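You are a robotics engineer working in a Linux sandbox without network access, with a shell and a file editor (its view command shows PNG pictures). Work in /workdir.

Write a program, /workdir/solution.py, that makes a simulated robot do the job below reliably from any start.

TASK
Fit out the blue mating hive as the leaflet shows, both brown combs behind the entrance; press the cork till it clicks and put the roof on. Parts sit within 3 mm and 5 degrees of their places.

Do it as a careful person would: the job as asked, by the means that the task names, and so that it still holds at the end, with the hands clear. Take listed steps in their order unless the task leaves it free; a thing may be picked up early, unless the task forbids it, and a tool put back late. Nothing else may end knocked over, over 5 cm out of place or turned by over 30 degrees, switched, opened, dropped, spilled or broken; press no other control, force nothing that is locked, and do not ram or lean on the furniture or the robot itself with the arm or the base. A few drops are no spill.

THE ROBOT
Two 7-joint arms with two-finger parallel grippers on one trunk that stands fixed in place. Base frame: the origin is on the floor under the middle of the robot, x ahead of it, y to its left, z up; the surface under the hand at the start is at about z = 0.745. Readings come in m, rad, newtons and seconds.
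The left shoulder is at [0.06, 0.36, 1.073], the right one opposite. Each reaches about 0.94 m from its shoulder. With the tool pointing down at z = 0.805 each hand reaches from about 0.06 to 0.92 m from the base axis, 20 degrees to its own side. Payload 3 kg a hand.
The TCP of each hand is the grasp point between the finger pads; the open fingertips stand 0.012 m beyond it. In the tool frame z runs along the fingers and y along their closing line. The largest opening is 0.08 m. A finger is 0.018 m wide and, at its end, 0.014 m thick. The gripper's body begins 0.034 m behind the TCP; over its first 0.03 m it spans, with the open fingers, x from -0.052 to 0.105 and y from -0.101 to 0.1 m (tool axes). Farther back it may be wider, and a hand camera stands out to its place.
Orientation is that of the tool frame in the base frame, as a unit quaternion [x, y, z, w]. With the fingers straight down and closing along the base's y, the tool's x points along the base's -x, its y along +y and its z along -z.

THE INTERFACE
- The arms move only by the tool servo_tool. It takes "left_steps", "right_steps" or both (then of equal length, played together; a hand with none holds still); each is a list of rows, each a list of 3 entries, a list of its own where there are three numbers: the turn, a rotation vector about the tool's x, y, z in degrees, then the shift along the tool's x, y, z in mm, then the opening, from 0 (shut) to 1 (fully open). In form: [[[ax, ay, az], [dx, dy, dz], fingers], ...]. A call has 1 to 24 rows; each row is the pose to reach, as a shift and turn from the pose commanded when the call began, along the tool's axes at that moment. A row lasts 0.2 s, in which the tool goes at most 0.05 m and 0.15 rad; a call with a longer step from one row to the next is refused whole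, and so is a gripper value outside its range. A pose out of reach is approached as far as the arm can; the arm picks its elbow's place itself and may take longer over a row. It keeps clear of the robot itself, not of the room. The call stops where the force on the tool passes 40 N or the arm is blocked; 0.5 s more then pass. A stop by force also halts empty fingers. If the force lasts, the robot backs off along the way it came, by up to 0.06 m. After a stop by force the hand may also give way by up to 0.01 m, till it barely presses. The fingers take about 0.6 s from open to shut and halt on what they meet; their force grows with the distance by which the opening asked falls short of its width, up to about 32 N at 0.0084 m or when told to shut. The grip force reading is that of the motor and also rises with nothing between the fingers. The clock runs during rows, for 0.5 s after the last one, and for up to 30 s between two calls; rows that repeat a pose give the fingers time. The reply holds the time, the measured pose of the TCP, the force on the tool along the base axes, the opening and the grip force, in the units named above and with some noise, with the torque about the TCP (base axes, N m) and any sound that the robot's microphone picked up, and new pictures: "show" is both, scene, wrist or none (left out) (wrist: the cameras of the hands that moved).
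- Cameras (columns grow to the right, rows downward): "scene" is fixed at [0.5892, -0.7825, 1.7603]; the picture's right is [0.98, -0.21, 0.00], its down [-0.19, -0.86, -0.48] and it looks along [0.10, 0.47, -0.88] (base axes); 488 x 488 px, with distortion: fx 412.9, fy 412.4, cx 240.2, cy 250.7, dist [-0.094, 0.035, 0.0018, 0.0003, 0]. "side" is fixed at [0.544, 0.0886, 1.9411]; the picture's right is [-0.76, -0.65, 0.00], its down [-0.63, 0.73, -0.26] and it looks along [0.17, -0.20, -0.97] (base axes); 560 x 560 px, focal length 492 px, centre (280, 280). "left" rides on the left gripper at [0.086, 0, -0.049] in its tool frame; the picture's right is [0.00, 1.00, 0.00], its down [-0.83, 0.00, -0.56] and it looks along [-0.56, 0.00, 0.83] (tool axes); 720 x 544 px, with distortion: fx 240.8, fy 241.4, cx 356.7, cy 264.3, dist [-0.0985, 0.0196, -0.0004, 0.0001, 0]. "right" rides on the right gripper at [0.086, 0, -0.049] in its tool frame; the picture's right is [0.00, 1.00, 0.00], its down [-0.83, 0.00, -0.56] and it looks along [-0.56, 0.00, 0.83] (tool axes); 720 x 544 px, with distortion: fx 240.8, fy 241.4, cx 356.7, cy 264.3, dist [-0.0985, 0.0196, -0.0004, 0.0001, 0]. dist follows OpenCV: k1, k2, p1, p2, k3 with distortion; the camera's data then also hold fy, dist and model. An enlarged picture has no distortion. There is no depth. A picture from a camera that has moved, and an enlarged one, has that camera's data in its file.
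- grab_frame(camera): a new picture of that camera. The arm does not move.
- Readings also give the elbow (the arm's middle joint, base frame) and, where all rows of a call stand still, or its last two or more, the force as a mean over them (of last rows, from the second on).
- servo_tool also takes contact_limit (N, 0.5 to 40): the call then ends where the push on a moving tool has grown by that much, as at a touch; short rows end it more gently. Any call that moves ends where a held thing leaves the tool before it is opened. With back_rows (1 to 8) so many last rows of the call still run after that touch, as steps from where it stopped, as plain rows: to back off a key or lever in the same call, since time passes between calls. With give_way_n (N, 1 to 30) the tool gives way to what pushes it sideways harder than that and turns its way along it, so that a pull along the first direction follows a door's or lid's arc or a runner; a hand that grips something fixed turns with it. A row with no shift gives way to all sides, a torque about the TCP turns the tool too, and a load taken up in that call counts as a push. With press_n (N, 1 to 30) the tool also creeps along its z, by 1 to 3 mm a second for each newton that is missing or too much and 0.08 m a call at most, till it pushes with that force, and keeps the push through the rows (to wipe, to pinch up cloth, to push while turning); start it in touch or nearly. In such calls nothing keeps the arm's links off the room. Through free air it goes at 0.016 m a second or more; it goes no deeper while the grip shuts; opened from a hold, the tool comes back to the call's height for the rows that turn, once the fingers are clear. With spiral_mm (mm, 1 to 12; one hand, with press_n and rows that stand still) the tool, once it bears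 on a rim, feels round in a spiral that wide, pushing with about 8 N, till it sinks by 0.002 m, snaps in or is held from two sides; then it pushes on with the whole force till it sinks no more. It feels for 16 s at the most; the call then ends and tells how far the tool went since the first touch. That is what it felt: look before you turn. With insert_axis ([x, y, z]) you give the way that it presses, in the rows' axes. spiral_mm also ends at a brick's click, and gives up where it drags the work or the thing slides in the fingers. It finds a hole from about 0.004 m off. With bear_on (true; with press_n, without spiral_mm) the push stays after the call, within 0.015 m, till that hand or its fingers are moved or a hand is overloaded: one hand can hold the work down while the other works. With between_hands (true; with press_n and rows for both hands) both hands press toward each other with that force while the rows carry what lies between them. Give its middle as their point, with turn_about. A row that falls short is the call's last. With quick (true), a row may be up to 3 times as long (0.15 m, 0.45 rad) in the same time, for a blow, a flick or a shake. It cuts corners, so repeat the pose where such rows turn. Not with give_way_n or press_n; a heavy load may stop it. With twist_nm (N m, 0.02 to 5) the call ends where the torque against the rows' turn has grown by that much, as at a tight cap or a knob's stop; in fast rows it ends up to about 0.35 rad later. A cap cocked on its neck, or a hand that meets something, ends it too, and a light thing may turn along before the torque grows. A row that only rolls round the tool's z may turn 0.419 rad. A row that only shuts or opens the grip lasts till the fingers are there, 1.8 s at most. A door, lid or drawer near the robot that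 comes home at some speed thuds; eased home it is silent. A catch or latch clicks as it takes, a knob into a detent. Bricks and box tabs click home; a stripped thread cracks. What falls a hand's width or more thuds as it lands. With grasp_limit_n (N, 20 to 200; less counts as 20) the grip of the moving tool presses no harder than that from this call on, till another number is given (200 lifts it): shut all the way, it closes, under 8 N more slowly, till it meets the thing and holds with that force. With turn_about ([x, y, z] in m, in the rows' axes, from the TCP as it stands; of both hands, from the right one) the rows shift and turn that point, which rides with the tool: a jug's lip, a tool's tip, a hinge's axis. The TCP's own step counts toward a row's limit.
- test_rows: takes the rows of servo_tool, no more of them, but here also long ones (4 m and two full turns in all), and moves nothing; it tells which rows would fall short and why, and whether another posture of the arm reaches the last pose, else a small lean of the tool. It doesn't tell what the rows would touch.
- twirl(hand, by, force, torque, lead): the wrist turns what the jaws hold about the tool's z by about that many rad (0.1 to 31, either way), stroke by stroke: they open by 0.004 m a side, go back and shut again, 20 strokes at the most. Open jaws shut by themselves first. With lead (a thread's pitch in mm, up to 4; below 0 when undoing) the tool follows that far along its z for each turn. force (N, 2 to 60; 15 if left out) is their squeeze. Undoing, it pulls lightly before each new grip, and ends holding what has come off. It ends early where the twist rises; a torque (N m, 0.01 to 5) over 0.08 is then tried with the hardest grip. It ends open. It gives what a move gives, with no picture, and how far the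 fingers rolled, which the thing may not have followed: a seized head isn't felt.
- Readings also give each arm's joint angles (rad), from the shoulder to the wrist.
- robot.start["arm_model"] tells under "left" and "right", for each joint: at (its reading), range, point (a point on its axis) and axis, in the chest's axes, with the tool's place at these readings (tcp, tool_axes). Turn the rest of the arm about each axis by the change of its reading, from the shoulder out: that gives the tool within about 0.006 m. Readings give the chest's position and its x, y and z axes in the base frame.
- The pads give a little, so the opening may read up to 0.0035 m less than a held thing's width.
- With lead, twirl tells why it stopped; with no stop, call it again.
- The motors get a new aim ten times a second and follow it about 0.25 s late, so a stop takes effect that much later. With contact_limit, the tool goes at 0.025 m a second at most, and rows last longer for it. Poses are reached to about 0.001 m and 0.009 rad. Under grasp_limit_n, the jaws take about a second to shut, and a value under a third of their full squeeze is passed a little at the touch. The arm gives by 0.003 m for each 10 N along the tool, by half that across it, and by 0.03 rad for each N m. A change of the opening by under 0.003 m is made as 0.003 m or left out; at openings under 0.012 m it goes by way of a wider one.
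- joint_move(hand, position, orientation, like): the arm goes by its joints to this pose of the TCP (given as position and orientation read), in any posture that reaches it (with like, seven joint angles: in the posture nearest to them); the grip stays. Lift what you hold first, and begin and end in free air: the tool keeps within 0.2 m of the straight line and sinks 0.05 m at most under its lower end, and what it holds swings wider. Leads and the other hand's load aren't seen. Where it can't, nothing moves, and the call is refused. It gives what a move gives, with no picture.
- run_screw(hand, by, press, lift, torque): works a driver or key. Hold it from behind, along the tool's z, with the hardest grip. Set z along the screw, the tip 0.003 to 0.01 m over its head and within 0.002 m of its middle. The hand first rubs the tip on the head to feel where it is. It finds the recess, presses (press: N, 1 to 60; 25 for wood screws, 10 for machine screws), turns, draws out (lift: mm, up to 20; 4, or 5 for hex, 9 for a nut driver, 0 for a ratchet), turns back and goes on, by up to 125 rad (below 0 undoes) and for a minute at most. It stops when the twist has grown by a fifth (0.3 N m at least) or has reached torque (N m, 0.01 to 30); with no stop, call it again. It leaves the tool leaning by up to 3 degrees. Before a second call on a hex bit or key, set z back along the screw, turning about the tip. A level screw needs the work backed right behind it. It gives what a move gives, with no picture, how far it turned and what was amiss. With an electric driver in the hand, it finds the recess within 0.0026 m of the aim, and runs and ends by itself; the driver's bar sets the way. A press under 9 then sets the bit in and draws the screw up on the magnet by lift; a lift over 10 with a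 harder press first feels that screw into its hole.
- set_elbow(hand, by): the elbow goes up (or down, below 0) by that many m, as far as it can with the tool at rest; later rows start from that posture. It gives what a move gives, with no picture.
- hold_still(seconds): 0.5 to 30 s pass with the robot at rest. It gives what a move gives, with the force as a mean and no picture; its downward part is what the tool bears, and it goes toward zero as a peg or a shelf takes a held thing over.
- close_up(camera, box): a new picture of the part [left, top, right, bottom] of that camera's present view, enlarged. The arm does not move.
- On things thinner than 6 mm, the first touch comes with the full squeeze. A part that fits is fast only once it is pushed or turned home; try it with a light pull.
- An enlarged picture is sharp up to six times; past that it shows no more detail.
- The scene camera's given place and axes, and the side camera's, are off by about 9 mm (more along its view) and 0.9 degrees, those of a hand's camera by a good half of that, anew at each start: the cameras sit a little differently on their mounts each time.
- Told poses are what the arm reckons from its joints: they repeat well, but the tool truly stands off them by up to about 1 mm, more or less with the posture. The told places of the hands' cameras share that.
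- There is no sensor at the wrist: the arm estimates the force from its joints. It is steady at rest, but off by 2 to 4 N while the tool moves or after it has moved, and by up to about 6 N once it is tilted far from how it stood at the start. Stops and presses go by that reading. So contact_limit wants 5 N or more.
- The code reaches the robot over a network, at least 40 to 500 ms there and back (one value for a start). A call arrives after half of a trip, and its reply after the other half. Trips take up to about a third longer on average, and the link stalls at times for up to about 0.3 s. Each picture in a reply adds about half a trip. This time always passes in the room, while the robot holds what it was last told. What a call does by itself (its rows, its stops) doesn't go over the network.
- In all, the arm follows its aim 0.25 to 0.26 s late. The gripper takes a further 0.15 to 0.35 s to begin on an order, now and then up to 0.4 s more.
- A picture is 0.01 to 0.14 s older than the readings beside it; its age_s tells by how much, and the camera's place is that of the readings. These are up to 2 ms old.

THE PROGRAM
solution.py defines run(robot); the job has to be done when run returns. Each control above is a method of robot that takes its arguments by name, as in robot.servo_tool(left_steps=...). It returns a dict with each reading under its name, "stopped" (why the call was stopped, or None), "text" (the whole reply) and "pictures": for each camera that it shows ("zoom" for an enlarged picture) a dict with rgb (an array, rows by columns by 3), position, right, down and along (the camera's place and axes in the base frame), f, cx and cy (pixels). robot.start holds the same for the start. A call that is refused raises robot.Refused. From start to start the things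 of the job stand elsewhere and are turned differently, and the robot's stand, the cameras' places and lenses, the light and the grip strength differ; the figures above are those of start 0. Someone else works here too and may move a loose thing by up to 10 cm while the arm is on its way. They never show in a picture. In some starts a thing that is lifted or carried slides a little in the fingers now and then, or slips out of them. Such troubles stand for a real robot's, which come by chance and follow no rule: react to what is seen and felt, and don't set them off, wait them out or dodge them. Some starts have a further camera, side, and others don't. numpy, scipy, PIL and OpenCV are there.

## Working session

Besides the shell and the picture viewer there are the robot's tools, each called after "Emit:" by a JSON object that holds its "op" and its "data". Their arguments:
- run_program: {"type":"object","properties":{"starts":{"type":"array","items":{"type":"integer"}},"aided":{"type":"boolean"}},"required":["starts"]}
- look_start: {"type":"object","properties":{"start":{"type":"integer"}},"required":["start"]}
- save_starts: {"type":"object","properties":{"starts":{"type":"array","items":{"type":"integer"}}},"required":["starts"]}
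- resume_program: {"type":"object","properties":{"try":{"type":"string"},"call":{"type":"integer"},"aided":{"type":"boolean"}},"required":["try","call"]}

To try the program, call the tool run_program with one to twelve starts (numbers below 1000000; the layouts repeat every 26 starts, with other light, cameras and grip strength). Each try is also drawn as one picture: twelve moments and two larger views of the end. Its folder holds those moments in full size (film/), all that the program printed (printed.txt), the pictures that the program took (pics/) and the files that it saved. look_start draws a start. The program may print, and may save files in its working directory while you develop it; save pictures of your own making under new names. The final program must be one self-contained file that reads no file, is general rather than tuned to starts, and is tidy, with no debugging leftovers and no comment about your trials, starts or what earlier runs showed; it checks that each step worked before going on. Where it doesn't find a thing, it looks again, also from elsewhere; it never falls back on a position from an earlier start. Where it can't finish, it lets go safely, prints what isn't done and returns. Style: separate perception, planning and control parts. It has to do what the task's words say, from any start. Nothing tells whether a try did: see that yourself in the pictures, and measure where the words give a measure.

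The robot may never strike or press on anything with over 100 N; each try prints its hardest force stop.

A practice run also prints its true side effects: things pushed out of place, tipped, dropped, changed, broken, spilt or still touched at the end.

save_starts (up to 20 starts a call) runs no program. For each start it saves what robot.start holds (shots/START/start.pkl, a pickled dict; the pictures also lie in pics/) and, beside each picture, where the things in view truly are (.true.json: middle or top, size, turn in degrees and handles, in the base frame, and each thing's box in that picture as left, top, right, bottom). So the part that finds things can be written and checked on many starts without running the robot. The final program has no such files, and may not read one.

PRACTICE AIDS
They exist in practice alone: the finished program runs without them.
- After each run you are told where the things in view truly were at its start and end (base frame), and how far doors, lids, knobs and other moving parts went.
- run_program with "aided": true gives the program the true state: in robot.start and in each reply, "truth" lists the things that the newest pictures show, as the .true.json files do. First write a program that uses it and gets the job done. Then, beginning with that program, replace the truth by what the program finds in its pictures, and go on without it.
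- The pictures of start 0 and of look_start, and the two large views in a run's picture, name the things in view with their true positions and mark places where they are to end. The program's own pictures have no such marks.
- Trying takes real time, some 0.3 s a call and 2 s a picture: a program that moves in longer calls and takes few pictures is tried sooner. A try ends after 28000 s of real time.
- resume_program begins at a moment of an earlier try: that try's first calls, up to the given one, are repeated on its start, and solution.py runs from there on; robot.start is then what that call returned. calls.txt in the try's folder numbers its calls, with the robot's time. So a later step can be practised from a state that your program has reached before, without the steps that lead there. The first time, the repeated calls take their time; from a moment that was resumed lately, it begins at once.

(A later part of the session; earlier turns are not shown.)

```bash
cd /workdir; cat src/a_geometry.py src/b_models.py
```

```text
import functools
import itertools
from dataclasses import dataclass, field, replace

import cv2
import numpy as np
from scipy import ndimage
from scipy.optimize import least_squares
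from scipy.spatial import ConvexHull
from scipy.spatial.transform import Rotation

# ======================================================================================
# Geometry: rigid poses (4 x 4, metres) and solids made of convex pieces
# ======================================================================================

MM = 0.001
DEG = np.pi / 180
EX, EY, EZ = np.eye(3)


def pose(rotation=None, position=(0, 0, 0)):
    result = np.eye(4)
    if rotation is not None:
        result[:3, :3] = rotation
    result[:3, 3] = position
    return result


def shift(x=0.0, y=0.0, z=0.0):
    return pose(None, (x, y, z))


def rot(axis, angle=1.0):
    return Rotation.from_rotvec(np.asarray(axis, float) * angle).as_matrix()


def rotvec(rotation):
    return Rotation.from_matrix(rotation[:3, :3]).as_rotvec()


def inverse(frame):
    return pose(frame[:3, :3].T, -frame[:3, :3].T @ frame[:3, 3])


def apply(frame, points):
    return np.asarray(points) @ frame[:3, :3].T + frame[:3, 3]


def apply_all(frames, points):
    return points @ frames[:, :3, :3].transpose(0, 2, 1) + frames[:, None, :3, 3]


def moved(frame, offset):
    return pose(frame[:3, :3], frame[:3, 3] + offset)


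def unit(vector):
    vector = np.asarray(vector, float)
    return vector / np.maximum(np.linalg.norm(vector, axis=-1, keepdims=True), 1e-12)


def norm(vector):
    return float(np.linalg.norm(vector))


def angle_between(first, second):
    """The angle of the turn that takes one pose's axes into the other's."""
    return float(np.arccos(np.clip((np.sum(first[:3, :3] * second[:3, :3]) - 1) / 2, -1, 1)))


def distance(first, second):
    return norm(first[:3, 3] - second[:3, 3])


def tilt_of(frame):
    return float(np.arccos(np.clip(frame[2, 2], -1, 1)))


def yaw_of(frame):
    return float(np.arctan2(frame[1, 0] - frame[0, 1], frame[0, 0] + frame[1, 1]))


def upright(x, y, z, yaw):
    return pose(rot(EZ, yaw), (x, y, z))


def align(first, second):
    """The smallest rotation that takes one direction into another."""
    first, second = unit(first), unit(second)
    axis = np.cross(first, second)
    if norm(axis) < 1e-9:
        if first @ second > 0:
            return np.eye(3)
        axis = np.cross(first, EX if abs(first[0]) < 0.9 else EY)
    return rot(unit(axis), np.arccos(np.clip(first @ second, -1, 1)))


def between(first, second, share):
    turn = rotvec(first[:3, :3].T @ second[:3, :3])
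    return pose(first[:3, :3] @ rot(turn, share), first[:3, 3] + share * (second[:3, 3] - first[:3, 3]))


class Piece:
    """A convex solid: the hull of points given in millimetres."""

    def __init__(self, points, material):
        self.points = np.asarray(points, float) * MM
        self.material = material
        hull = ConvexHull(self.points)
        planes, face_of = [], []
        for equation in hull.equations:
            same = [k for k, plane in enumerate(planes) if np.abs(plane - equation).max() < 1e-6]
            face_of.append(same[0] if same else len(planes))
            if not same:
                planes.append(equation)
        self.normals, self.offsets = np.array(planes)[:, :3], -np.array(planes)[:, 3]
        edges = [(*np.delete(corners, k), face_of[facet], face_of[other])
                 for facet, corners in enumerate(hull.simplices)
                 for k, other in enumerate(hull.neighbors[facet]) if face_of[facet] < face_of[other]]
        self.edges, self.triangles = np.array(edges), hull.simplices
        self.centre = (self.points.min(0) + self.points.max(0)) / 2
        self.radius = np.linalg.norm(self.points - self.centre, axis=1).max()


class Solid:
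    """A union of convex pieces."""

    def __init__(self, pieces):
        self.pieces = list(pieces)
        self.points = np.vstack([piece.points for piece in self.pieces])
        self.low, self.high = self.points.min(0), self.points.max(0)
        self.centre = (self.low + self.high) / 2
        self.radius = np.linalg.norm(self.points - self.centre, axis=1).max()
        first = np.cumsum([0] + [len(piece.points) for piece in self.pieces])
        self.edge_ends = np.vstack([piece.edges[:, :2] + at for piece, at in zip(self.pieces, first)])
        self.edge_normals = np.vstack([piece.normals[piece.edges[:, 2:]] for piece in self.pieces])
        self.piece_centres = np.array([piece.centre for piece in self.pieces])
        self.piece_radii = np.array([piece.radius for piece in self.pieces])

    @functools.lru_cache(maxsize=None)
    def skin(self, spacing):
        """Points all over the surface."""
        points = []
        for piece in self.pieces:
            for corners in piece.points[piece.triangles]:
                count = int(np.linalg.norm(corners - np.roll(corners, 1, 0), axis=1).max() / spacing * 1.5) + 1
                first, second = np.triu_indices(count + 1)
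                points.append(np.column_stack([first, second - first, count - second]) @ corners / count)
        points = np.vstack(points)
        outermost = np.argsort(-np.linalg.norm(points - self.centre, axis=1))
        cells = np.round(points[outermost] / spacing)
        return points[outermost[np.unique(cells, axis=0, return_index=True)[1]]]

    def gaps(self, points, reach):
        """How far each point (in the solid's frame) stands off it, up to reach."""
        flat = points.reshape(-1, 3)
        result = np.full(len(flat), reach)
        near = np.flatnonzero(np.all((flat > self.low - reach) & (flat < self.high + reach), axis=1))
        for piece in self.pieces if len(near) else ():
            result[near] = np.minimum(result[near], (flat[near] @ piece.normals.T - piece.offsets).max(1))
        return result.reshape(points.shape[:-1])


@dataclass(eq=False)
class Body:
    """A solid at a pose."""
    name: str
    solid: Solid
    pose: np.ndarray

    @property
    def middle(self):
        return apply(self.pose, self.solid.centre)

    @property
    def corners(self):
        return apply(self.pose, self.solid.points)

    def at(self, new_pose):
        return Body(self.name, self.solid, new_pose)


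def cast(origin, directions, bodies):
    """First hits of unit rays: their length, the normal and material there, and the body's index."""
    count = len(directions)
    length, normal = np.full(count, np.inf), np.zeros((count, 3))
    material, owner = np.full(count, "", object), np.full(count, -1)
    for index, body in enumerate(bodies):
        turn = body.pose[:3, :3]
        start, ways = (origin - body.pose[:3, 3]) @ turn, directions @ turn
        offsets = body.solid.piece_centres - start
        passing = (offsets ** 2).sum(1) - (ways @ offsets.T) ** 2 < body.solid.piece_radii ** 2
        for k in np.flatnonzero(passing.any(0)):
            piece, rays = body.solid.pieces[k], np.flatnonzero(passing[:, k])
            slope = ways[rays] @ piece.normals.T
            slope[np.abs(slope) < 1e-12] = 1e-12
            crossing = (piece.offsets - piece.normals @ start) / slope
            entries = np.where(slope < 0, crossing, -np.inf)
            face, entry = entries.argmax(1), entries.max(1)
            hit = (entry < np.where(slope > 0, crossing, np.inf).min(1)) & (entry > 0) & (entry < length[rays])
            rays = rays[hit]
            length[rays], normal[rays] = entry[hit], piece.normals[face[hit]] @ turn.T
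            material[rays], owner[rays] = piece.material, index
    return length, normal, material, owner


def box(xs, ys, zs, material):
    return Piece(list(itertools.product(xs, ys, zs)), material)


def bevelled(xs, ys, zs, bevel, material):
    """A box with all its edges cut off."""
    spans = [sorted(span) for span in (xs, ys, zs)]
    inner = [(low + bevel, high - bevel) for low, high in spans]
    return Piece([point for axis in range(3)
                  for point in itertools.product(*[(spans if k == axis else inner)[k] for k in range(3)])], material)


def rounded(xs, ys, zs, radius, material):
    """A box with all its edges rounded."""
    steps = np.arange(5) * np.pi / 8
    octant = np.array([EZ] + [rot(EZ, around) @ rot(EY, down) @ EZ for down in steps[1:] for around in steps])
    middle, half = np.mean([xs, ys, zs], axis=1), np.ptp([xs, ys, zs], axis=1) / 2
    return Piece(np.vstack([middle + signs * (half - radius + radius * octant)
                            for signs in itertools.product((-1, 1), repeat=3)]), material)


def prism(profile_xz, ys, material):
    return Piece([(x, y, z) for x, z in profile_xz for y in ys], material)


def turned(profile_rz, material, centre=(0, 0), sides=24):
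    angles = np.arange(sides) * 2 * np.pi / sides
    return Piece([(centre[0] + r * np.cos(a), centre[1] + r * np.sin(a), z)
                  for r, z in profile_rz for a in angles], material)
# ======================================================================================
# Models: the things of the job and the gripper (millimetres, origin at the bottom's middle)
# ======================================================================================

TABLE = 0.745
BOARD = 12 * MM
ROUND = 24          # turns about its axis that stand for a round thing's


@dataclass
class Colour:
    """A hue, and the saturations and brightnesses from which a pixel begins to count and counts fully."""
    hue: float
    spread: float
    saturation: tuple
    brightness: tuple = (8, 20)
    stands_out: bool = True     # from the wood around it


COLOURS = {
    "blue": Colour(205, 28, (0.10, 0.22)),
    "red": Colour(6, 11, (0.55, 0.72)),
    "purple": Colour(280, 28, (0.30, 0.45)),
    "green": Colour(118, 38, (0.30, 0.45)),
    "yellow": Colour(47, 9, (0.58, 0.70)),
    "orange": Colour(27, 11, (0.62, 0.96), (30, 55)),
    "white": Colour(0, 400, (0.52, 0.20), (50, 90), False),
    "brown": Colour(25, 16, (0.15, 0.35), (175, 140), False),
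}

DELICATE = ("wax",)

SLOTS_X = (-95, -63, -31, 1, 33)
EXCLUDER_X, FEEDER_X, ENTRANCE_X = 52, 85, -47
RACK_X, RACK_Y = (-63, -20, 23, 66, 109), 65


def hive_solid():
    pieces = [box((-119, 119), (-59.7, 59.7), (0, 8), "blue"),
              box((ENTRANCE_X - 40, ENTRANCE_X + 40), (-85, -59.7), (1.5, 7.7), "blue")]
    gaps = [(x - 9.7, x + 9.7) for x in SLOTS_X] + [(EXCLUDER_X - 2.7, EXCLUDER_X + 2.7)]
    ends = [-111.5, *itertools.chain(*gaps), 111.5]
    for side in (-1, 1):
        pieces += [box((-119, 119), (side * 48, side * 59.7), (0, 81.7), "blue"),
                   box((-119, 119), (side * 55, side * 59.7), (0, 100), "blue"),
                   box((side * 111.5, side * 119), (-59.7, 59.7), (0, 94.5), "blue"),
                   box((side * 114.4, side * 119), (-59.7, 59.7), (0, 100), "blue"),
                   box((ENTRANCE_X + side * 21, ENTRANCE_X + side * 25.8), (-68, -59.7), (7.7, 39.2), "steel"),
                   box((ENTRANCE_X + side * 15, ENTRANCE_X + side * 21), (-68, -64.7), (7.7, 39.2), "steel")]
        pieces += [box((EXCLUDER_X + way * 2.7, EXCLUDER_X + way * 6.3), (side * 42, side * 48), (8, 85.2), "wood")
                   for way in (-1, 1)]
        for start, end in zip(ends[::2], ends[1::2]):
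            tops = (start + 2 * (start > ends[0]), end - 2 * (end < ends[-1]))
            profile = [*itertools.product((start, end), (81.7, 90.4)), *((x, 94.5) for x in tops)]
            pieces.append(prism(profile, (side * 48, side * 55), "wood"))
    return Solid(pieces)


def feeder_solid():
    pieces = [box((-22, 22), (-43.6, 43.6), (0, 4), "orange")]
    for side in (-1, 1):
        pieces += [box((side * 22, side * 25), (-46.4, 46.4), (0, 83.6), "orange"),
                   box((-22, 22), (side * 43.6, side * 46.4), (0, 83.6), "orange")]
    return Solid(pieces)


def frame_solid(colour, comb_half):
    pieces = [box((-9, 9), (-53.5, 53.5), (66, 78), colour), box((-6, 6), (-44, 44), (0, 4), colour),
              box((-comb_half, comb_half), (-39.5, 39.5), (4, 66), colour)]
    return Solid(pieces + [box((-6, 6), (side * 39.5, side * 44), (0, 66), colour) for side in (-1, 1)])


def cover_solid():
    holes = [turned([(radius, 5), (radius, 6.02)], "hole", (x, 0)) for x, radius in ((ENTRANCE_X, 6.1), (FEEDER_X, 11))]
    return Solid([box((-113, 113), (-53.5, 53.5), (0, 6), "amber"),
                  bevelled((-10, 45), (-7, 7), (5.9, 20), 2, "handle"), *holes])


def frame_board_solid():
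    pieces = [box((-140, 140), (-135, 135), (0, 12), "wood"),
              box((-115.5, -49.5), (-122.5, -92.5), (12, 27), "wood"),
              box((-103.5, -61.5), (-110, -105), (26, 27.02), "hole"),
              box((-132, -34), (-64.5, -25.5), (12, 46), "wood"),
              turned([(6.1, 45), (6.1, 46.02)], "hole", (-54.5, -45)),
              box((-130, -102), (RACK_Y - 55, RACK_Y + 55), (12, 35), "wood")]
    for side in (-1, 1):
        rail = (RACK_Y + side * 48, RACK_Y + side * 58)
        pieces += [box((-84, 131), rail, (74, 86), "wood"),
                   box((-84, 131), (RACK_Y + side * 55, RACK_Y + side * 58), (86, 90), "wood"),
                   box((-84, -74), rail, (12, 74), "wood"), box((121, 131), rail, (12, 74), "wood")]
    return Solid(pieces)


@functools.lru_cache(maxsize=None)
def finger_solid(opening_mm):
    pieces = []
    for side in (-1, 1):
        def across(*ys):
            return [side * (opening_mm / 2 + y) for y in ys]
        pieces += [prism([(x * half, z) for half, z in ((9.3, -7.5), (9.3, 9), (6.5, 11.8)) for x in (-1, 1)],
                         across(0, 15.3), "robot"),
                   Piece([(x * half, y, z) for half, ys, z in ((9.5, (1, 16), -7), (11, (12, 27), -23))
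                          for x in (-1, 1) for y in across(*ys)], "robot"),
                   box((-11, 11), across(10, 27), (-36, -23), "robot")]
    return Solid(pieces)


PALM = Solid([
    Piece([(x * half, y, z) for half, z in ((21, -34), (31, -65), (31, -112)) for x in (-1, 1) for y in (-102, 102)],
          "robot"),
    box((-53, -20), (-14, 14), (-84, -46), "robot"),
    Piece([(x, y, z) for x, z in ((76, -51), (112, -51), (112, -85), (30, -105), (30, -85)) for y in (-15, 15)],
          "lens"),
    box((-25, 25), (-105, 95), (-160, -112), "robot"),
    turned([(48, -112), (55, -260)], "robot", sides=12)])


def gripper_solid(opening):
    pieces = [piece for piece in PALM.pieces if piece.material == "robot"]
    return Solid([*finger_solid(round(opening / MM)).pieces, *pieces])


@dataclass
class Site:
    """A place where the pads can hold a thing: its middle, the closing line, the width and a cost."""
    point: tuple
    closing: np.ndarray
    width: float
    cost: float = 0.0
    play: float = 9.0       # how much wider the jaws come
    step: float = 15.0      # degrees between the sides from which they may come


@dataclass(eq=False)
class Kind:
    solid: Solid
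    colour: str = None      # by which it can be found in any pose
    spins: int = 1          # equal turns about z that leave it, and its sites, as they were
    sites: list = ()
    rests: tuple = (EZ,)    # its own directions that may point up when it is set down
    brinks: tuple = ()      # those that point up where, let go, it falls into the first of its rests
    flats: tuple = (EZ,)    # those that point up where it shows level faces to find it by
    on_table: bool = False  # always stands upright on the bare table
    lid: bool = False       # hides its seat from the camera
    flips: bool = False     # is the same upside down
    squeeze: float = 200    # the hardest grip that it may be given, in N

    @property
    def least_support(self):
        """How well pictures have to bear it out; the plain outline of a lid is easily met by chance."""
        return 0.62 if self.lid else 0.38


def frame_kind(colour, comb_half):
    sites = [Site((0, 0, 72), EX, 18), Site((0, 25, 72), EX, 18, 1.5), Site((0, 46, 72), EX, 18, 2.5),
             Site((4, 54, 72), EZ, 12, 3), Site((-4, 54, 72), EZ, 12, 3)]
    return Kind(frame_solid(colour, comb_half), colour, 2, sites, rests=(unit((0, 66, 9.5)),), flats=(EX,))


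BROWN_COMB, YELLOW_FRAME = frame_kind("brown", 8.5), frame_kind("yellow", 1)

KINDS = {
    "hive": Kind(hive_solid(), on_table=True, rests=(), sites=[
        site for side in (-1, 1) for site in (*(Site((x, side * 53.85, 91), EY, 11.7) for x in (-79, -15, 17)),
                                              Site((side * 115.25, 0, 89), EX, 7.5, 1),
                                              Site((0, side * 57.35, 99), EY, 4.7, 2))]),
    "frame board": Kind(frame_board_solid(), on_table=True),
    "roof board": Kind(Solid([box((-135, 135), (-145, 145), (0, 12), "wood")]), spins=2, on_table=True),
    "feeder": Kind(feeder_solid(), "orange", 2, [
        Site((23.5, 0, 77), EX, 3), Site((0, 45, 77), EY, 3, 1),
        *(Site((0, y, z), EX, 50, 1) for y in (0, 32) for z in (12, 42, 74))], rests=(EZ, EY)),
    "fondant": Kind(Solid([rounded((-17.7, 17.7), (-39, 39), (0, 66), 5, "white")]), "white", 2, [
        Site((0, 0, 58), EX, 36), Site((0, 29, 33), EX, 36, 1), Site((7, 0, 33), EZ, 66, 1),
        *(Site((0, y, 54), EX, 36, 1) for y in (-29, 29))], rests=(EZ, EY), flips=True, squeeze=20),
    "excluder": Kind(Solid([box((-2, 2), (-47, 47), (0, 84), "green")]), "green", 2, [
        Site((0, 0, 76), EX, 4), *(Site((0, 40, z), EX, 4, 2) for z in (42, 76))], rests=(), flats=(), flips=True),
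    "brown comb 1": BROWN_COMB, "brown comb 2": BROWN_COMB,
    "yellow frame 1": YELLOW_FRAME, "yellow frame 2": YELLOW_FRAME, "yellow frame 3": YELLOW_FRAME,
    "gate": Kind(Solid([box((-20, 20), (-2, 2), (0, 52), "red"), bevelled((-8, 8), (-19, -1.9), (36, 52), 2, "red")]),
                 "red", 1, [Site((0, -12.5, 45), EX, 16, step=7.5),
                            Site((0, 0, 8), EY, 4, 1), Site((0, -8.5, 44), EY, 21, 1),
                            *(Site((0, 0, z), EX, 40, 0.5) for z in (12, 28, 42)),
                            *(Site((x, 0, 18), EY, 4, 1) for x in (-13, 13)),
                            *(Site((x, 0, 26), EZ, 52, 1.5) for x in (-13, 13))],
                 rests=(rot(EX, -65 * DEG) @ EZ, -EY), flats=(),
                 brinks=(unit((0, 0.03, 1)), unit((0.47, 0.85, 0.24)), unit((-0.47, 0.85, 0.24)))),
    "inner cover": Kind(cover_solid(), sites=[Site((1, 0, 14), EY, 14), Site((18, 0, 14), EY, 14, 1)], lid=True),
    "cell holder": Kind(Solid([turned([(2, 0), (4.3, 5), (5, 12), (5, 22)], "wax"), turned([(5, 22), (5, 30)], "cup"),
                               turned([(11.8, 30), (11.8, 33)], "purple"),
                               turned([(6.7, 33), (6.7, 46), (5.7, 47)], "purple")]), "purple", ROUND,
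                        [Site((0, 0, 43.5), EX, 13.4, step=90), Site((0, 0, 41), EX, 13.4, 0.3, step=7.5),
                         Site((0, 0, 41), EX, 13.4, 2.3, 4.6, 7.5), Site((0, 0, 31.5), EX, 23.6, 3)],
                        rests=(rot(EY, 74 * DEG) @ EZ,), flats=()),
    "cork": Kind(Solid([turned([(8.7, 0), (10.2, 5), (10.2, 11)], "cork"),
                        turned([(14.9, 11), (14.9, 24.5), (13.4, 26)], "cork")]), None, ROUND,
                 [Site((0, 0, 19), EX, 29.8), Site((0, 0, 5), EX, 20.4, 2)], rests=(EZ, EX), flats=(EZ, -EZ)),
    "roof": Kind(Solid([box((-127.2, 127.2), (-68, 68), (0, 43), "grey"), box((-128, 128), (-69, 69), (43, 44), "tin"),
                        bevelled((-45, 45), (-8, 8), (43.9, 63), 3, "handle")]), None, 2,
                 [Site((0, 0, 53), EY, 16), Site((18, 0, 53), EY, 16, 1.5)], lid=True),
}


@dataclass(eq=False)
class Place:
    """Where a part goes: what it goes into (None for the open table) and its pose there."""
    base: str
    seat: np.ndarray
    entry: float = 0.0      # how far above its seat the part meets the narrowest spot
    drop: float = 2 * MM    # how far it may slide into its seat by itself
    roomy: bool = False     # the seat's walls don't centre the part
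    wide: tuple = (0, 0, 0)  # how far it keeps to the side, in the base's axes, on its way down to that spot


def place(base, position_mm, entry_mm, drop_mm, turn=None):
    return Place(base, pose(turn, np.multiply(position_mm, MM)), entry_mm * MM, drop_mm * MM)


# The leaflet's steps.
LEAFLET = {
    "feeder": place("hive", (FEEDER_X, 0, 8), 86.5, 4),
    "fondant": replace(place("feeder", (0, 0, 4), 80, 45), roomy=True),
    "excluder": place("hive", (EXCLUDER_X, 0, 8), 77.2, 18),
    "brown comb 1": place("hive", (SLOTS_X[1], 0, 16), 18, 19),
    "brown comb 2": place("hive", (SLOTS_X[2], 0, 16), 18, 19),
    "yellow frame 1": place("hive", (SLOTS_X[0], 0, 16), 18, 19),
    "yellow frame 2": place("hive", (SLOTS_X[3], 0, 16), 18, 19),
    "yellow frame 3": place("hive", (SLOTS_X[4], 0, 16), 18, 19),
    "gate": replace(place("hive", (ENTRANCE_X, -62, 8), 31.2, 16), wide=-2.5 * MM * EY),
    "inner cover": place("hive", (0, 0, 94.5), 5.5, 2),
    "cell holder": place("inner cover", (ENTRANCE_X, 0, -24), 30, 10),
    "cork": place("inner cover", (FEEDER_X, 0, -5), 11, 2),
    "roof": place("hive", (0, 0, 85), 15, 2),
}

# The stands on the frame board: the parts are looked for there first, and can be put there to take a new grip.
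RACK = [place("frame board", (x, RACK_Y, 20), 70, 4) for x in RACK_X]
STANDS = {
    KINDS["excluder"]: [place("frame board", (-116, RACK_Y, 12), 23, 4)],
    BROWN_COMB: RACK,
    YELLOW_FRAME: RACK,
    KINDS["gate"]: [place("frame board", (-82.5, -107.5, 12), 15, 8, rot(EZ, turn)) for turn in (0, np.pi)],
    KINDS["cell holder"]: [place("frame board", (-54.5, -45, 16), 30, 10)],
    KINDS["cork"]: [place("frame board", (-111, -45, 35), 11, 4)],
}


def body_of(name, at):
    return Body(name, KINDS[name].solid, at)


def twins_of(name, at):
    """All poses in which the thing looks and works as it does at this one."""
    count = KINDS[name].spins
    if count == ROUND:
        level = np.cross(at[:3, 2], EZ) if np.sin(tilt_of(at)) > 0.2 else np.cross(EY, at[:3, 2])
        at = pose(np.column_stack([unit(level), np.cross(at[:3, 2], unit(level)), at[:3, 2]]), at[:3, 3])
    overturned = pose(rot(EX, np.pi), EZ * KINDS[name].solid.high[2])
    return np.array([at @ pose(rot(EZ, 2 * np.pi * k / count)) @ flip
                     for flip in (np.eye(4), overturned)[:1 + KINDS[name].flips] for k in range(count)])
```

```bash
cd /workdir; cat src/c_fitting.py src/d_finding.py
```

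```text
# ======================================================================================
# Perception, part 1: colours, camera views and fitting solids to the edges in pictures
# ======================================================================================

LONG_EDGE = 40      # pixels past which more of the same straight edge tells little more


def ramp(value, start, end):
    return np.clip((value - start) / (end - start), 0, 1)


def likeness(material, rgb):
    """How much (0 to 1) each pixel looks like the material."""
    colour = COLOURS[material]
    hsv = cv2.cvtColor(np.asarray(rgb, np.float32).reshape(-1, 1, 3), cv2.COLOR_RGB2HSV).reshape(rgb.shape)
    off = np.abs((hsv[..., 0] - colour.hue + 180) % 360 - 180)
    return (ramp(off, colour.spread * 1.3, colour.spread * 0.8) * ramp(hsv[..., 1], *colour.saturation)
            * ramp(hsv[..., 2], *colour.brightness))


class Mount:
    """How a camera truly sits, against its told place: a shift and a turn in its own axes."""

    def __init__(self, shift_doubt, turn_doubt):
        self.error = np.zeros(6)
        self.doubt = np.r_[shift_doubt, [turn_doubt] * 3]

    @property
    def correction(self):
        return pose(rot(self.error[3:]), self.error[:3])


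class View:
    """A picture with its camera, and the robot's own parts that may stand in it."""

    def __init__(self, picture, mount):
        self.rgb = np.asarray(picture["rgb"])[..., :3]
        left, _, right = np.linalg.svd(np.column_stack([picture[axis] for axis in ("right", "down", "along")]))
        self.told = pose(left @ right, picture["position"])
        self.focal = float(picture["f"])
        self.centre = np.array([picture["cx"], picture["cy"]], float)
        self.size = np.array(self.rgb.shape[1::-1])
        if picture.get("dist") is not None:
            lens = np.array([[self.focal, 0, self.centre[0] - 0.5],
                             [0, picture.get("fy", self.focal), self.centre[1] - 0.5], [0, 0, 1]])
            plain = lens.copy()
            plain[1, 1] = self.focal
            self.rgb = cv2.undistort(self.rgb, lens, np.asarray(picture["dist"], float), None, plain)
        self.smooth = cv2.GaussianBlur(self.rgb.astype(np.float32), (0, 0), 0.8)
        self.mount, self.robot_parts = mount, []

    def slopes(self):
        """The brightness slopes (to the right, downward) in each pixel's most telling colour, evened for noise."""
        root = np.sqrt(self.smooth + 20)
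        both = np.stack([cv2.Sobel(root, cv2.CV_32F, *order) * 3 for order in ((1, 0), (0, 1))], axis=-1)
        return np.take_along_axis(both, (both ** 2).sum(3).argmax(2)[..., None, None], 2)[:, :, 0]

    def grain(self):
        """The slope that noise and wood grain alone make in this picture."""
        return float(np.percentile(np.linalg.norm(self.slopes[::3, ::3], axis=2), 35))

    def edges(self):
        """The pixels that lie on edges, a step along the edge from each, and how plain they are."""
        whole = (self.slopes * 10).astype(np.int16)
        least = 15 + 15 * self.grain
        rows, columns = np.nonzero(cv2.Canny(whole[..., 0].copy(), whole[..., 1].copy(), least, least, L2gradient=True))
        slopes = self.slopes[rows, columns]
        plainness = ramp(np.linalg.norm(slopes, axis=1), 1.5 + 1.5 * self.grain, 10 + 3 * self.grain)
        return np.column_stack([columns, rows]) + 0.5, unit(slopes[:, ::-1] * (-1, 1)), plainness

    @property
    def camera(self):
        return self.told @ self.mount.correction

    def project(self, points):
        local = apply(inverse(self.camera), points)
        return self.focal * local[..., :2] / np.maximum(local[..., 2:], 1e-3) + self.centre

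    def rays(self, pixels):
        flat = (np.asarray(pixels, float) - self.centre) / self.focal
        return unit(np.concatenate([flat, np.ones(flat.shape[:-1] + (1,))], axis=-1)) @ self.camera[:3, :3].T

    def on_level(self, pixels, height):
        rays, origin = self.rays(pixels), self.camera[:3, 3]
        return origin + rays * (height - origin[2]) / np.minimum(rays[..., 2:], -1e-3)

    def hits(self, pixels, body, others):
        """What these pixels should show, as cast gives it; the body has the index 0."""
        around = [other for other in (*others, *self.robot_parts) if other.name != body.name]
        return cast(self.camera[:3, 3], self.rays(pixels), [body, *around])

    def inside(self, pixels, margin=0):
        return np.all((pixels > margin) & (pixels < self.size - margin), axis=-1)

    def sample(self, image, pixels):
        grid = (pixels.reshape(-1, 1, 2) - 0.5).astype(np.float32)
        values = [cv2.remap(image, part, None, cv2.INTER_LINEAR, borderMode=cv2.BORDER_REPLICATE)
                  for part in np.array_split(grid, len(grid) // 30000 + 1)]
        return np.concatenate(values).reshape(pixels.shape[:-1] + image.shape[2:])

    def covered(self, bodies, counts):
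        """The pixels on and just around those pieces of the bodies that count."""
        mask = np.zeros(self.size[::-1], np.uint8)
        for body in bodies:
            for piece in body.solid.pieces:
                points = apply(body.pose, piece.points)
                if counts(piece, points):
                    pixels = np.clip(self.project(points), -3000, 3000).astype(np.int32)
                    cv2.fillConvexPoly(mask, cv2.convexHull(pixels), 1)
        return cv2.dilate(mask, np.ones((7, 7))) > 0

    def pixel_size(self, point):
        return max(apply(inverse(self.camera), point)[2], 0.02) / self.focal


@dataclass
class Outline:
    """Points on those edges of a body that a view should show."""
    local: np.ndarray        # in the body's frame
    normal: np.ndarray       # across the edge, in the picture
    materials: np.ndarray    # on the edge's two sides
    worth: np.ndarray        # pixels of edge that each point stands for; fewer on long edges and faint ones

    def select(self, chosen):
        return Outline(*(values[chosen] for values in vars(self).values()))


def outline(body, view, others, count=350):
    solid, eye = body.solid, view.camera[:3, 3]
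    ends = solid.points[solid.edge_ends]
    facing = np.einsum("esk,ek->es", solid.edge_normals, apply(inverse(body.pose), eye) - ends.mean(1)) > 0
    gentle = (solid.edge_normals[:, 0] * solid.edge_normals[:, 1]).sum(1) > 0.9
    ahead = (apply(inverse(view.camera) @ body.pose, ends)[..., 2] > 0.01).all(1)
    edges = np.flatnonzero(np.where(gentle, facing[:, 0] != facing[:, 1], facing.any(1)) & ahead)
    tips = view.project(apply(body.pose, ends[edges]))
    lengths = np.minimum(np.linalg.norm(tips[:, 1] - tips[:, 0], axis=1), 3000)
    counts = np.where(lengths < 3, 0, np.ceil(lengths / max(4.0, lengths.sum() / (3 * count)))).astype(int)
    which = np.repeat(np.arange(len(edges)), counts)
    share = (np.arange(len(which)) - np.repeat(np.cumsum(counts) - counts, counts) + 0.5) / counts[which]
    edge = edges[which]
    local = ends[edge, 0] + share[:, None] * (ends[edge, 1] - ends[edge, 0])
    normal = unit(tips[which, 1] - tips[which, 0]) @ np.array([[0.0, 1], [-1, 0]])
    points = apply(body.pose, local)
    pixels = view.project(points)
    seen = view.inside(pixels, 4)
    local, normal, which, points, pixels = (x[seen] for x in (local, normal, which, points, pixels))

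    sides = np.concatenate([pixels - 0.3 * normal, pixels + 0.3 * normal])
    hits = view.hits(sides, body, others)
    length, face, material, owner = (x.reshape(2, len(pixels), *x.shape[1:]).swapaxes(0, 1) for x in hits)
    behind = np.minimum(length, 9.0) - np.linalg.norm(points - eye, axis=1)[:, None]
    slack = 0.6 * MM + 2 * view.pixel_size(body.middle)
    own, unhidden = owner == 0, behind > -slack
    visible = own.any(1) & unhidden.any(1) & (own | unhidden).all(1)
    real = ((material[:, 0] != material[:, 1]) | ((face[:, 0] * face[:, 1]).sum(1) < 0.9)
            | (behind.max(1) > 2 * slack))
    clear = (material != "robot").all(1)
    shown = visible & real & clear
    worth = lengths[which] / counts[which]
    worth /= 1 + np.bincount(which, worth * shown)[which] / LONG_EDGE
    return Outline(local, normal, material, worth * np.where(material[:, 0] == material[:, 1], 0.4, 1)).select(shown)


def find_edges(view, pixels, shape, reach):
    """Search across each expected edge; gives how far off (px) the likeliest edge lies, and how plain it is."""
    steps = np.arange(-int(reach) - 4, int(reach) + 5)
    along = shape.normal @ np.array([[0.0, 1], [-1, 0]])
    grid = pixels[:, None] + steps[:, None] * shape.normal[:, None]
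    profile = sum(view.sample(view.smooth, grid + side * along[:, None]) for side in (-1.5, 0, 1.5)) / 3
    slope = np.linalg.norm(profile[:, 2:] - profile[:, :-2], axis=2) / 2
    contrast = slope / np.sqrt(profile[:, 1:-1].max(2) + 20) * 12
    peak = (slope[:, 2:-2] >= slope[:, 1:-3]) & (slope[:, 2:-2] > slope[:, 3:-1])
    strength = np.where(peak & view.inside(grid[:, 3:-3], 2), contrast[:, 2:-2], 0)
    plainness = ramp(strength, 0.5 + 1.2 * view.grain, 3 + 2.5 * view.grain)
    for material in COLOURS.keys() & set(shape.materials.ravel()):
        rows = np.flatnonzero((shape.materials == material).any(1))
        like, expected = likeness(material, profile[rows]), shape.materials[rows] == material
        before, after = np.maximum(like[:, :-6], like[:, 1:-5]), np.maximum(like[:, 5:-1], like[:, 6:])
        for side, seen in enumerate((before, after)):
            plainness[rows] *= np.where(expected[:, side, None], 0.1 + 0.9 * ramp(seen, 0, 0.5),
                                        1 - 0.7 * ramp(seen, 0.5, 1) * COLOURS[material].stands_out)
    score = plainness * np.minimum(strength, 25) ** 0.4 * np.exp(-0.5 * (steps[3:-3] / (0.7 * reach)) ** 2)
    rows, best = np.arange(len(pixels)), score.argmax(1)
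    left, middle, right = (slope[rows, best + k] for k in (1, 2, 3))
    fraction = np.clip(0.5 * (left - right) / np.minimum(left - 2 * middle + right, -1e-6), -0.5, 0.5)
    return steps[best + 3] + fraction, plainness[rows, best]


@dataclass
class Estimate:
    """A body being fitted: the pose expected of it and how far it may stand off that (shift, turn)."""
    body: Body
    doubt: np.ndarray
    axes: np.ndarray = field(default_factory=lambda: np.eye(3))
    pivot: np.ndarray = None        # the body's point that the shift refers to; its middle if none is given
    expected_worth: float = 0.0     # of its edges in the views
    found_worth: float = 0.0
    spread: np.ndarray = None

    def __post_init__(self):
        self.expected = self.body.pose.copy()
        self.body = self.body.at(self.body.pose.copy())
        self.pivot = self.body.solid.centre if self.pivot is None else self.pivot

    @property
    def centre(self):
        return apply(self.body.pose, self.pivot)

    @property
    def support(self):
        """How well the views bear it out, from 0 to 1."""
        return self.found_worth / (self.expected_worth + 10)


def doubt(xy_mm, z_mm, tilt_deg, yaw_deg):
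    return np.array([xy_mm * MM, xy_mm * MM, z_mm * MM, tilt_deg * DEG, tilt_deg * DEG, yaw_deg * DEG])


def edge_equations(view, estimate, shape, targets):
    """Residuals (px) of outline points against found edges, with derivatives by body pose and camera mount."""
    camera, points = view.camera, apply(estimate.body.pose, shape.local)
    local = apply(inverse(camera), points)
    residual = ((view.project(points) - targets) * shape.normal).sum(1)
    flat = local[:, :2] / local[:, 2:]
    by_local = np.column_stack([shape.normal, -(shape.normal * flat).sum(1)]) * view.focal / local[:, 2:]
    by_point = by_local @ camera[:3, :3].T
    by_body = np.hstack([by_point, np.cross(points - estimate.centre, by_point)])
    return residual, by_body, -np.hstack([by_local, np.cross(local, by_local)])


def fit(estimates, views, others=(), reaches_mm=(4, 2, 1, 0.6), mounts=(), count=350):
    """Move the bodies (and the given camera mounts) till their edges lie on those in the views."""
    size = 6 * (len(estimates) + len(mounts))
    for reach_mm in reaches_mm:
        matches = []
        for index, estimate in enumerate(estimates):
            body = estimate.body
            for view in views:
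                shape = outline(body, view, others, count)
                if len(shape.local):
                    reach = float(np.clip(reach_mm * MM / view.pixel_size(body.middle), 2.5, 60))
                    pixels = view.project(apply(body.pose, shape.local))
                    offset, weight = find_edges(view, pixels, shape, reach)
                    matches.append((index, view, shape, pixels + offset[:, None] * shape.normal, weight, reach))
        for tolerance in (0.6, 0.4, 0.3, 0.25):
            normal, gradient = np.zeros((size, size)), np.zeros(size)
            for index, view, shape, targets, weight, reach in matches:
                residual, by_body, by_mount = edge_equations(view, estimates[index], shape, targets)
                jacobian = np.zeros((len(residual), size))
                jacobian[:, 6 * index:6 * index + 6] = by_body
                if view.mount in mounts:
                    at = 6 * (len(estimates) + list(mounts).index(view.mount))
                    jacobian[:, at:at + 6] = by_mount
                scale = max(tolerance * reach, 0.8)
                weights = weight * shape.worth / (1 + (residual / scale) ** 2) ** 2 / (2.5 * scale) ** 2
                normal += jacobian.T @ (jacobian * weights[:, None])
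                gradient += jacobian.T @ (residual * weights)
            for index, estimate in enumerate(estimates):
                block, axes = slice(6 * index, 6 * index + 6), np.kron(np.eye(2), estimate.axes)
                stiffness = axes @ np.diag(estimate.doubt ** -2.0) @ axes.T
                off = np.r_[estimate.centre - apply(estimate.expected, estimate.pivot),
                            rotvec(estimate.body.pose[:3, :3] @ estimate.expected[:3, :3].T)]
                normal[block, block] += stiffness
                gradient[block] += stiffness @ off
            for index, mount in enumerate(mounts, len(estimates)):
                block = slice(6 * index, 6 * index + 6)
                normal[block, block] += np.diag(mount.doubt ** -2.0)
                gradient[block] += mount.error / mount.doubt ** 2
            step = -np.linalg.solve(normal, gradient).reshape(-1, 6)
            for estimate, change in zip(estimates, step):
                centre = estimate.centre
                estimate.body.pose = pose(rot(change[3:]), centre + change[:3]) @ shift(*-centre) @ estimate.body.pose
            for mount, change in zip(mounts, step[len(estimates):]):
                mount.error = mount.error + change
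    for estimate, spread in zip(estimates, np.sqrt(np.diag(np.linalg.inv(normal))).reshape(-1, 6)):
        estimate.expected_worth, estimate.found_worth, estimate.spread = 0.0, 0.0, spread
< truncated lines 280-282 >
...shape, targets)[0]
        close = np.abs(residual) < max(1.3, 0.55 * MM / view.pixel_size(estimate.body.middle))
        estimate.expected_worth += shape.worth.sum()
        estimate.found_worth += (shape.worth * weight)[close].sum()
# ======================================================================================
# Perception, part 2: guessing where a thing is, and picking the guess that fits
# ======================================================================================

WORK_AREA = np.array([[0.42, -0.9], [1.1, 0.55]])
DIRECTIONS = 12


def set_down(solid, at, level):
    return moved(at, EZ * (level - apply(at, solid.points)[:, 2].min()))


@functools.lru_cache(maxsize=None)
def level_edges(solid, up):
    """For a solid lying with this direction up: its pose, points on the rims of its top faces, their directions."""
    lying = set_down(solid, pose(align(up, EZ)), 0)
    normals = solid.edge_normals @ lying[:3, :3].T
    rims = (normals[..., 2].max(1) > 0.999) & (normals[..., 2].min(1) < 0.99)
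    ends, outward = apply(lying, solid.points[solid.edge_ends[rims]]), unit(normals[rims].sum(1) * (1, 1, 0))
    lengths = np.linalg.norm(ends[:, 1] - ends[:, 0], axis=1)
    along = (np.arange(140) + 0.5) / 140 * lengths.sum()
    edge = np.searchsorted(np.cumsum(lengths), along)
    share = (np.cumsum(lengths)[edge] - along) / lengths[edge]
    points, outward = ends[edge, 0] + share[:, None] * (ends[edge, 1] - ends[edge, 0]), outward[edge]
    beside = points + 0.3 * MM * np.array([EZ - outward, outward + 0.03 * EZ])
    bare = (solid.gaps(apply(inverse(lying), beside), MM) > 0).all(0)
    return lying, points[bare], np.arctan2(outward[bare, 0], -outward[bare, 1])


def edge_evidence(view, hidden, level, corner, shape, step):
    """A plan of the edges in a view, one layer for each direction, as if they all lay at this level."""
    pixels, tangents, plainness = view.edges
    points = view.on_level(pixels, level)
    way = view.on_level(pixels + tangents, level) - points
    layers = np.arctan2(way[:, 1], way[:, 0]) / np.pi * DIRECTIONS
    cells = np.rint((points[:, :2] - corner) / step).astype(int)
    inside = np.all((cells >= 0) & (cells < shape), axis=1) & ~hidden[tuple(pixels.astype(int).T[::-1])]
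    evidence = np.zeros((DIRECTIONS, *shape), np.float32)
    for rounded in (np.floor, np.ceil):
        index = (rounded(layers[inside]).astype(int) % DIRECTIONS, *cells[inside].T)
        np.maximum.at(evidence, index, plainness[inside])
    wide = np.array([cv2.blur(cv2.dilate(layer, np.ones((3, 3))), (3, 3)) for layer in evidence])
    return wide - 0.8 * np.array([cv2.blur(layer, (11, 11)) for layer in wide])


def scan(kind, up, view, others, base, count):
    """Poses on a level base at which the rims of the thing's top faces lie on edges of the picture."""
    lying, points, angles = level_edges(kind.solid, tuple(up))
    radius = np.linalg.norm(points[:, :2], axis=1).max()
    step = float(np.clip(radius / 22, 1.5 * MM, 4 * MM))
    seen = view.on_level(np.array(list(itertools.product(*zip((0, 0), view.size)))), base)[:, :2]
    low, high = np.clip(seen.min(0), *WORK_AREA), np.clip(seen.max(0), *WORK_AREA)
    rim, shape = int(radius / step) + 2, ((high - low) / step).astype(int) + 1
    levels = np.round(points[:, 2] / step) * step
    hidden = view.covered(others, lambda _, corners: corners[:, 2].max() > base + levels.max())
    evidence = {level: edge_evidence(view, hidden, base + level, low - rim * step, shape + 2 * rim, step)
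                for level in set(levels)}
    spins = kind.spins if abs(up[2]) > 0.9 else 1
    yaws = np.arange(0, 2 * np.pi / spins, 1.5 * step / radius) if spins < ROUND else [0.0]
    scores = np.zeros((len(yaws), *shape), np.float32)
    for score, yaw in zip(scores, yaws):
        cells = np.rint(points @ rot(EZ, yaw).T / step).astype(int) + rim
        layers = np.rint((angles + yaw) / np.pi * DIRECTIONS).astype(int) % DIRECTIONS
        for (x, y, _), layer, level in zip(cells, layers, levels):
            score += evidence[level][layer, x:x + shape[0], y:y + shape[1]]
    peaks = np.argwhere(scores == ndimage.maximum_filter(scores, 7, mode=("wrap", "nearest", "nearest")))
    peaks = peaks[np.argsort(-scores[tuple(peaks.T)])[:count]]
    return [upright(*(low + step * np.array([x, y])), base, yaws[k]) @ lying for k, x, y in peaks]


@dataclass(eq=False)
class Blob:
    """A patch of a thing's colour in a view."""
    view: View
    rim: np.ndarray
    promise: float = 0.0    # how pure, compact and well sized it is, and how it stands out

    def spot(self, height=TABLE + 30 * MM):
        return self.view.on_level((self.rim.min(0) + self.rim.max(0)) / 2, height)

    def gap(self, other):
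        """How near the lines of sight to two patches pass each other, over the table."""
        heights = TABLE + np.arange(0, 0.13, 0.01)[:, None]
        return np.linalg.norm(self.spot(heights) - other.spot(heights), axis=1).min()

    def tangent_planes(self):
        """Planes through the camera that touch the patch all round: outward normals and offsets."""
        angles = np.arange(16) * np.pi / 8
        ways = np.column_stack([np.cos(angles), np.sin(angles)])
        tips = self.rim[(self.rim @ ways.T).argmax(0)]
        extents = ((tips - self.view.centre) * ways).sum(1) + 0.5
        normals = unit(np.column_stack([ways, -extents / self.view.focal])) @ self.view.camera[:3, :3].T
        normals = normals[self.view.inside(tips, 2) | (self.view.inside(tips, 2).sum() < 6)]
        return normals, normals @ self.view.camera[:3, 3]


@functools.lru_cache(maxsize=None)
def coloured_points(kind):
    return np.vstack([piece.points for piece in kind.solid.pieces if piece.material == kind.colour])


def purity(like, contour):
    """The mean likeness inside a contour, and in a ring round it."""
    low = np.maximum(contour.min((0, 1)) - 9, 0)
    part = like[tuple(map(slice, low[::-1], contour.max((0, 1))[::-1] + 10))]
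    inside = cv2.fillPoly(np.zeros(part.shape, np.uint8), [contour - low], 1)
    ring = cv2.dilate(inside, np.ones((17, 17))) > cv2.dilate(inside, np.ones((7, 7)))
    return part[inside > 0].mean(), part[ring].sum() / max(ring.sum(), 1)


def blobs(kind, view, others):
    """The patches of the thing's colour that are about its size and aren't known things."""
    like, found = likeness(kind.colour, view.smooth), []
    explained = view.covered(others, lambda piece, _: piece.material == kind.colour)
    across = 2 * np.linalg.norm(coloured_points(kind) - coloured_points(kind).mean(0), axis=1).max()
    for strictness in (0.97, 0.85, 0.5):
        mask = ((like > strictness) & ~explained).astype(np.uint8)
        for operation, size in ((cv2.MORPH_CLOSE, 3), (cv2.MORPH_OPEN, 5)):
            mask = cv2.morphologyEx(mask, operation, np.ones((size, size)))
        for contour in cv2.findContours(mask, cv2.RETR_EXTERNAL, cv2.CHAIN_APPROX_SIMPLE)[0]:
            blob, area = Blob(view, contour[:, 0] + 0.5), cv2.contourArea(contour)
            spot = blob.spot()
            size = np.sqrt(area) * view.pixel_size(spot) / across
            if 0.2 < size < 1.4 and np.all((spot[:2] > WORK_AREA[0]) & (spot[:2] < WORK_AREA[1])):
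                inside, around = purity(like, contour)
                compactness = area / cv2.contourArea(cv2.convexHull(contour))
                blob.promise = (inside - around) * (inside * compactness) ** 2 * np.exp(-2 * np.log(size / 0.62) ** 2)
                found.append(blob)
    return found


@functools.lru_cache(maxsize=None)
def orientations(spins):
    """Rotations about 20 degrees apart that cover all the ways in which a thing can lie."""
    ups = [rot(EZ, azimuth) @ rot(EY, polar) @ EZ for polar in np.arange(9) * np.pi / 8
           for azimuth in np.arange(0, 2 * np.pi / spins - 1e-6, np.pi / 2 / max(round(4 * np.sin(polar)), 1e-6))]
    return np.array([rot(EZ, yaw) @ align(up, EZ) for up in ups for yaw in np.arange(18) * np.pi / 9])


def poses_from_blobs(kind, patches, count):
    """Two lists of poses at which the thing's coloured part fills these patches: lying square, and lying any way."""
    normals, offsets = (np.concatenate(part) for part in zip(*(patch.tangent_planes() for patch in patches)))
    turns = orientations(kind.spins)
    room = offsets - (coloured_points(kind) @ turns.transpose(0, 2, 1) @ normals.T).max(1)
    lowest = (turns[:, 2] @ kind.solid.points.T).min(1)
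    normals, room = np.vstack([normals, EZ]), np.column_stack([room, TABLE + BOARD / 2 - lowest])
    weights, scale = np.ones_like(room), 0.04 * kind.solid.radius + 0.5 * MM
    for _ in range(4):
        weights[:, -1] = 0.1
        weighted = normals.T * weights[:, None]
        places = np.linalg.solve(weighted @ normals, weighted @ room[..., None])[..., 0]
        beyond = (places @ normals.T - room) / scale
        weights = 1 / (1 + np.where(beyond > 0, beyond, beyond / 2) ** 2)
    costs = np.log1p(beyond ** 2).sum(1) + np.maximum(TABLE - places[:, 2] - lowest, 0) / (2 * MM)
    order = np.argsort(costs)
    square = order[np.abs(turns[order, 2]).max(1) > 0.99]
    return [[pose(turns[k], places[k]) for k in ranked[:count]] for ranked in (square, order)]


def colour_guesses(kind, views, others):
    """Lists of guesses for the most promising patches of the thing's colour."""
    found = [blobs(kind, view, others) for view in views] if kind.colour else []
    ranked = sorted(itertools.chain(*found), key=lambda blob: -blob.promise)
    for rank in range(4):
        if ranked:
            same = [blob for blob in ranked if ranked[0].gap(blob) < 0.7 * kind.solid.radius]
            partners = list({blob.view: blob for blob in reversed(same)}.values())
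            for patches in [partners, same[:1]][:min(len(partners), 2)]:
                yield from poses_from_blobs(kind, patches, 8 >> rank)
            ranked = [blob for blob in ranked if blob not in same]


def edge_guesses(kind, views, others):
    """A list of guesses for each view and each way in which the thing may lie flat."""
    base, count = (TABLE, 10) if kind.on_table else (TABLE + BOARD, 5 if kind.lid else 3)
    for view, up in itertools.product(views, kind.flats):
        turns = (0, np.pi) if kind.spins == 1 else (0,)
        yield [found @ pose(rot(up, turn)) for found in scan(kind, up, view, others, base, count) for turn in turns]


def interleaved(lists):
    return [item for rank in itertools.zip_longest(*lists) for item in rank if item is not None]


def offset_of(name, at, goal):
    """How far a thing stands off a pose: the way of its middle, and the angle."""
    kind = KINDS[name]
    way = norm(apply(at, kind.solid.centre) - apply(goal, kind.solid.centre))
    if kind.spins == ROUND:
        return way, tilt_of(inverse(at) @ goal)
    return way, min(angle_between(at, twin) for twin in twins_of(name, goal))


def alike(name, first, second, way=5 * MM, angle=12 * DEG):
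    return all(np.less(offset_of(name, first, second), (way, angle)))


def least_gap(points, bodies):
    """How near these points come to the table or the bodies; below zero where they sink in."""
    gaps = [body.solid.gaps(apply(inverse(body.pose), points), 30 * MM).min() for body in bodies]
    return min([points[..., 2].min() - TABLE, *gaps])


def clearance(body, others):
    return least_gap(apply(body.pose, body.solid.skin(body.solid.radius / 8)),
                     [other for other in others if other.name != body.name])


def colour_share(body, views, others, facing=-1.0):
    """How much of a body's coloured surface (where it faces upward more than this) has that colour in the views."""
    colour, values = KINDS[body.name].colour, []
    for view in views if colour else ():
        pixels = view.project(apply(body.pose, body.solid.skin(body.solid.radius / 5)))
        pixels = pixels[view.inside(pixels)]
        _, normal, material, owner = view.hits(pixels, body, others)
        shown = (owner == 0) & (normal[:, 2] > facing) & (material == colour)
        if shown.any():
            values += list(likeness(colour, view.sample(view.smooth, pixels[shown])))
    return sum(values) / (len(values) + 2)


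def best_fit(name, guesses, views, others, leeway, resting=False):
    """Of these guesses, the one that fits the views best (and, if so asked, rests on something), or None."""
    def merit(estimate):
        gap = clearance(estimate.body, others) if resting else 0
        unrest = max(max(-gap, gap - BOARD * KINDS[name].lid) - 2.5 * MM, 0)
        tint = colour_share(estimate.body, views, others) if resting else 1
        return estimate.found_worth * estimate.support ** 3 * np.exp(-unrest / (4 * MM)) * (0.1 + tint) ** 2

    taken = [other.pose for other in others if other.solid is KINDS[name].solid and other.name != name]
    estimates = [Estimate(body_of(name, guess), leeway) for guess in guesses]
    widest = float(np.clip(KINDS[name].solid.radius / MM / 8, 4, 12))
    for most, reaches, count in ((45, (widest, 0.6 * widest, 2), 80), (6, (0.6 * widest, 3, 1.5, 0.8), 150),
                                 (2, (3, 1.5, 0.8, 0.6), 300)):
        chosen = []
        for estimate in estimates:
            if len(chosen) < most and not any(alike(name, estimate.body.pose, e.body.pose) for e in chosen):
                chosen.append(estimate)
        for estimate in chosen:
            fit([estimate], views, others, reaches, count=count)
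        free = [e for e in chosen if not any(alike(name, e.body.pose, other, 12 * MM, 0.5) for other in taken)]
        estimates = sorted(free, key=merit, reverse=True)
    return estimates[0] if estimates else None


def tumbled(name, at):
    """The poses that a squat thing could be mistaken for: turned over about the middle of its most telling part."""
    kind = KINDS[name]
    size, pivot = kind.solid.high - kind.solid.low, kind.solid.centre
    if kind.spins == ROUND:
        pivot = coloured_points(kind).mean(0) if kind.colour else pivot
        turns = [at[:3, :3].T @ rot(EZ, yaw) @ align(up, EZ) for up in (EZ, -EZ, *kind.rests)
                 for yaw in np.arange(12 if abs(up[2]) < 0.9 else 1) * np.pi / 6]
    else:
        turns = Rotation.create_group("O").as_matrix()
        turns = turns[np.abs(np.abs(turns) @ size - size).max(1) < 13 * MM]
    return [at @ pose(turn, pivot) @ shift(*-pivot) for turn in turns]


def recognise(name, views, others, hints=()):
    """The best fit of a thing anywhere in these views, or None."""
    kind = KINDS[name]
    leeway = doubt(20, 0.2, 0.1, 10) if kind.on_table else doubt(20, 10, 15, 15)
    guesses = interleaved([hints, *edge_guesses(kind, views, others), *colour_guesses(kind, views, others)])
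    best = best_fit(name, guesses, views, others, leeway, resting=not kind.on_table)
    if best and not (kind.on_table or kind.lid):
        best = best_fit(name, [best.body.pose, *tumbled(name, best.body.pose)], views, others, leeway, resting=True)
    return best
```

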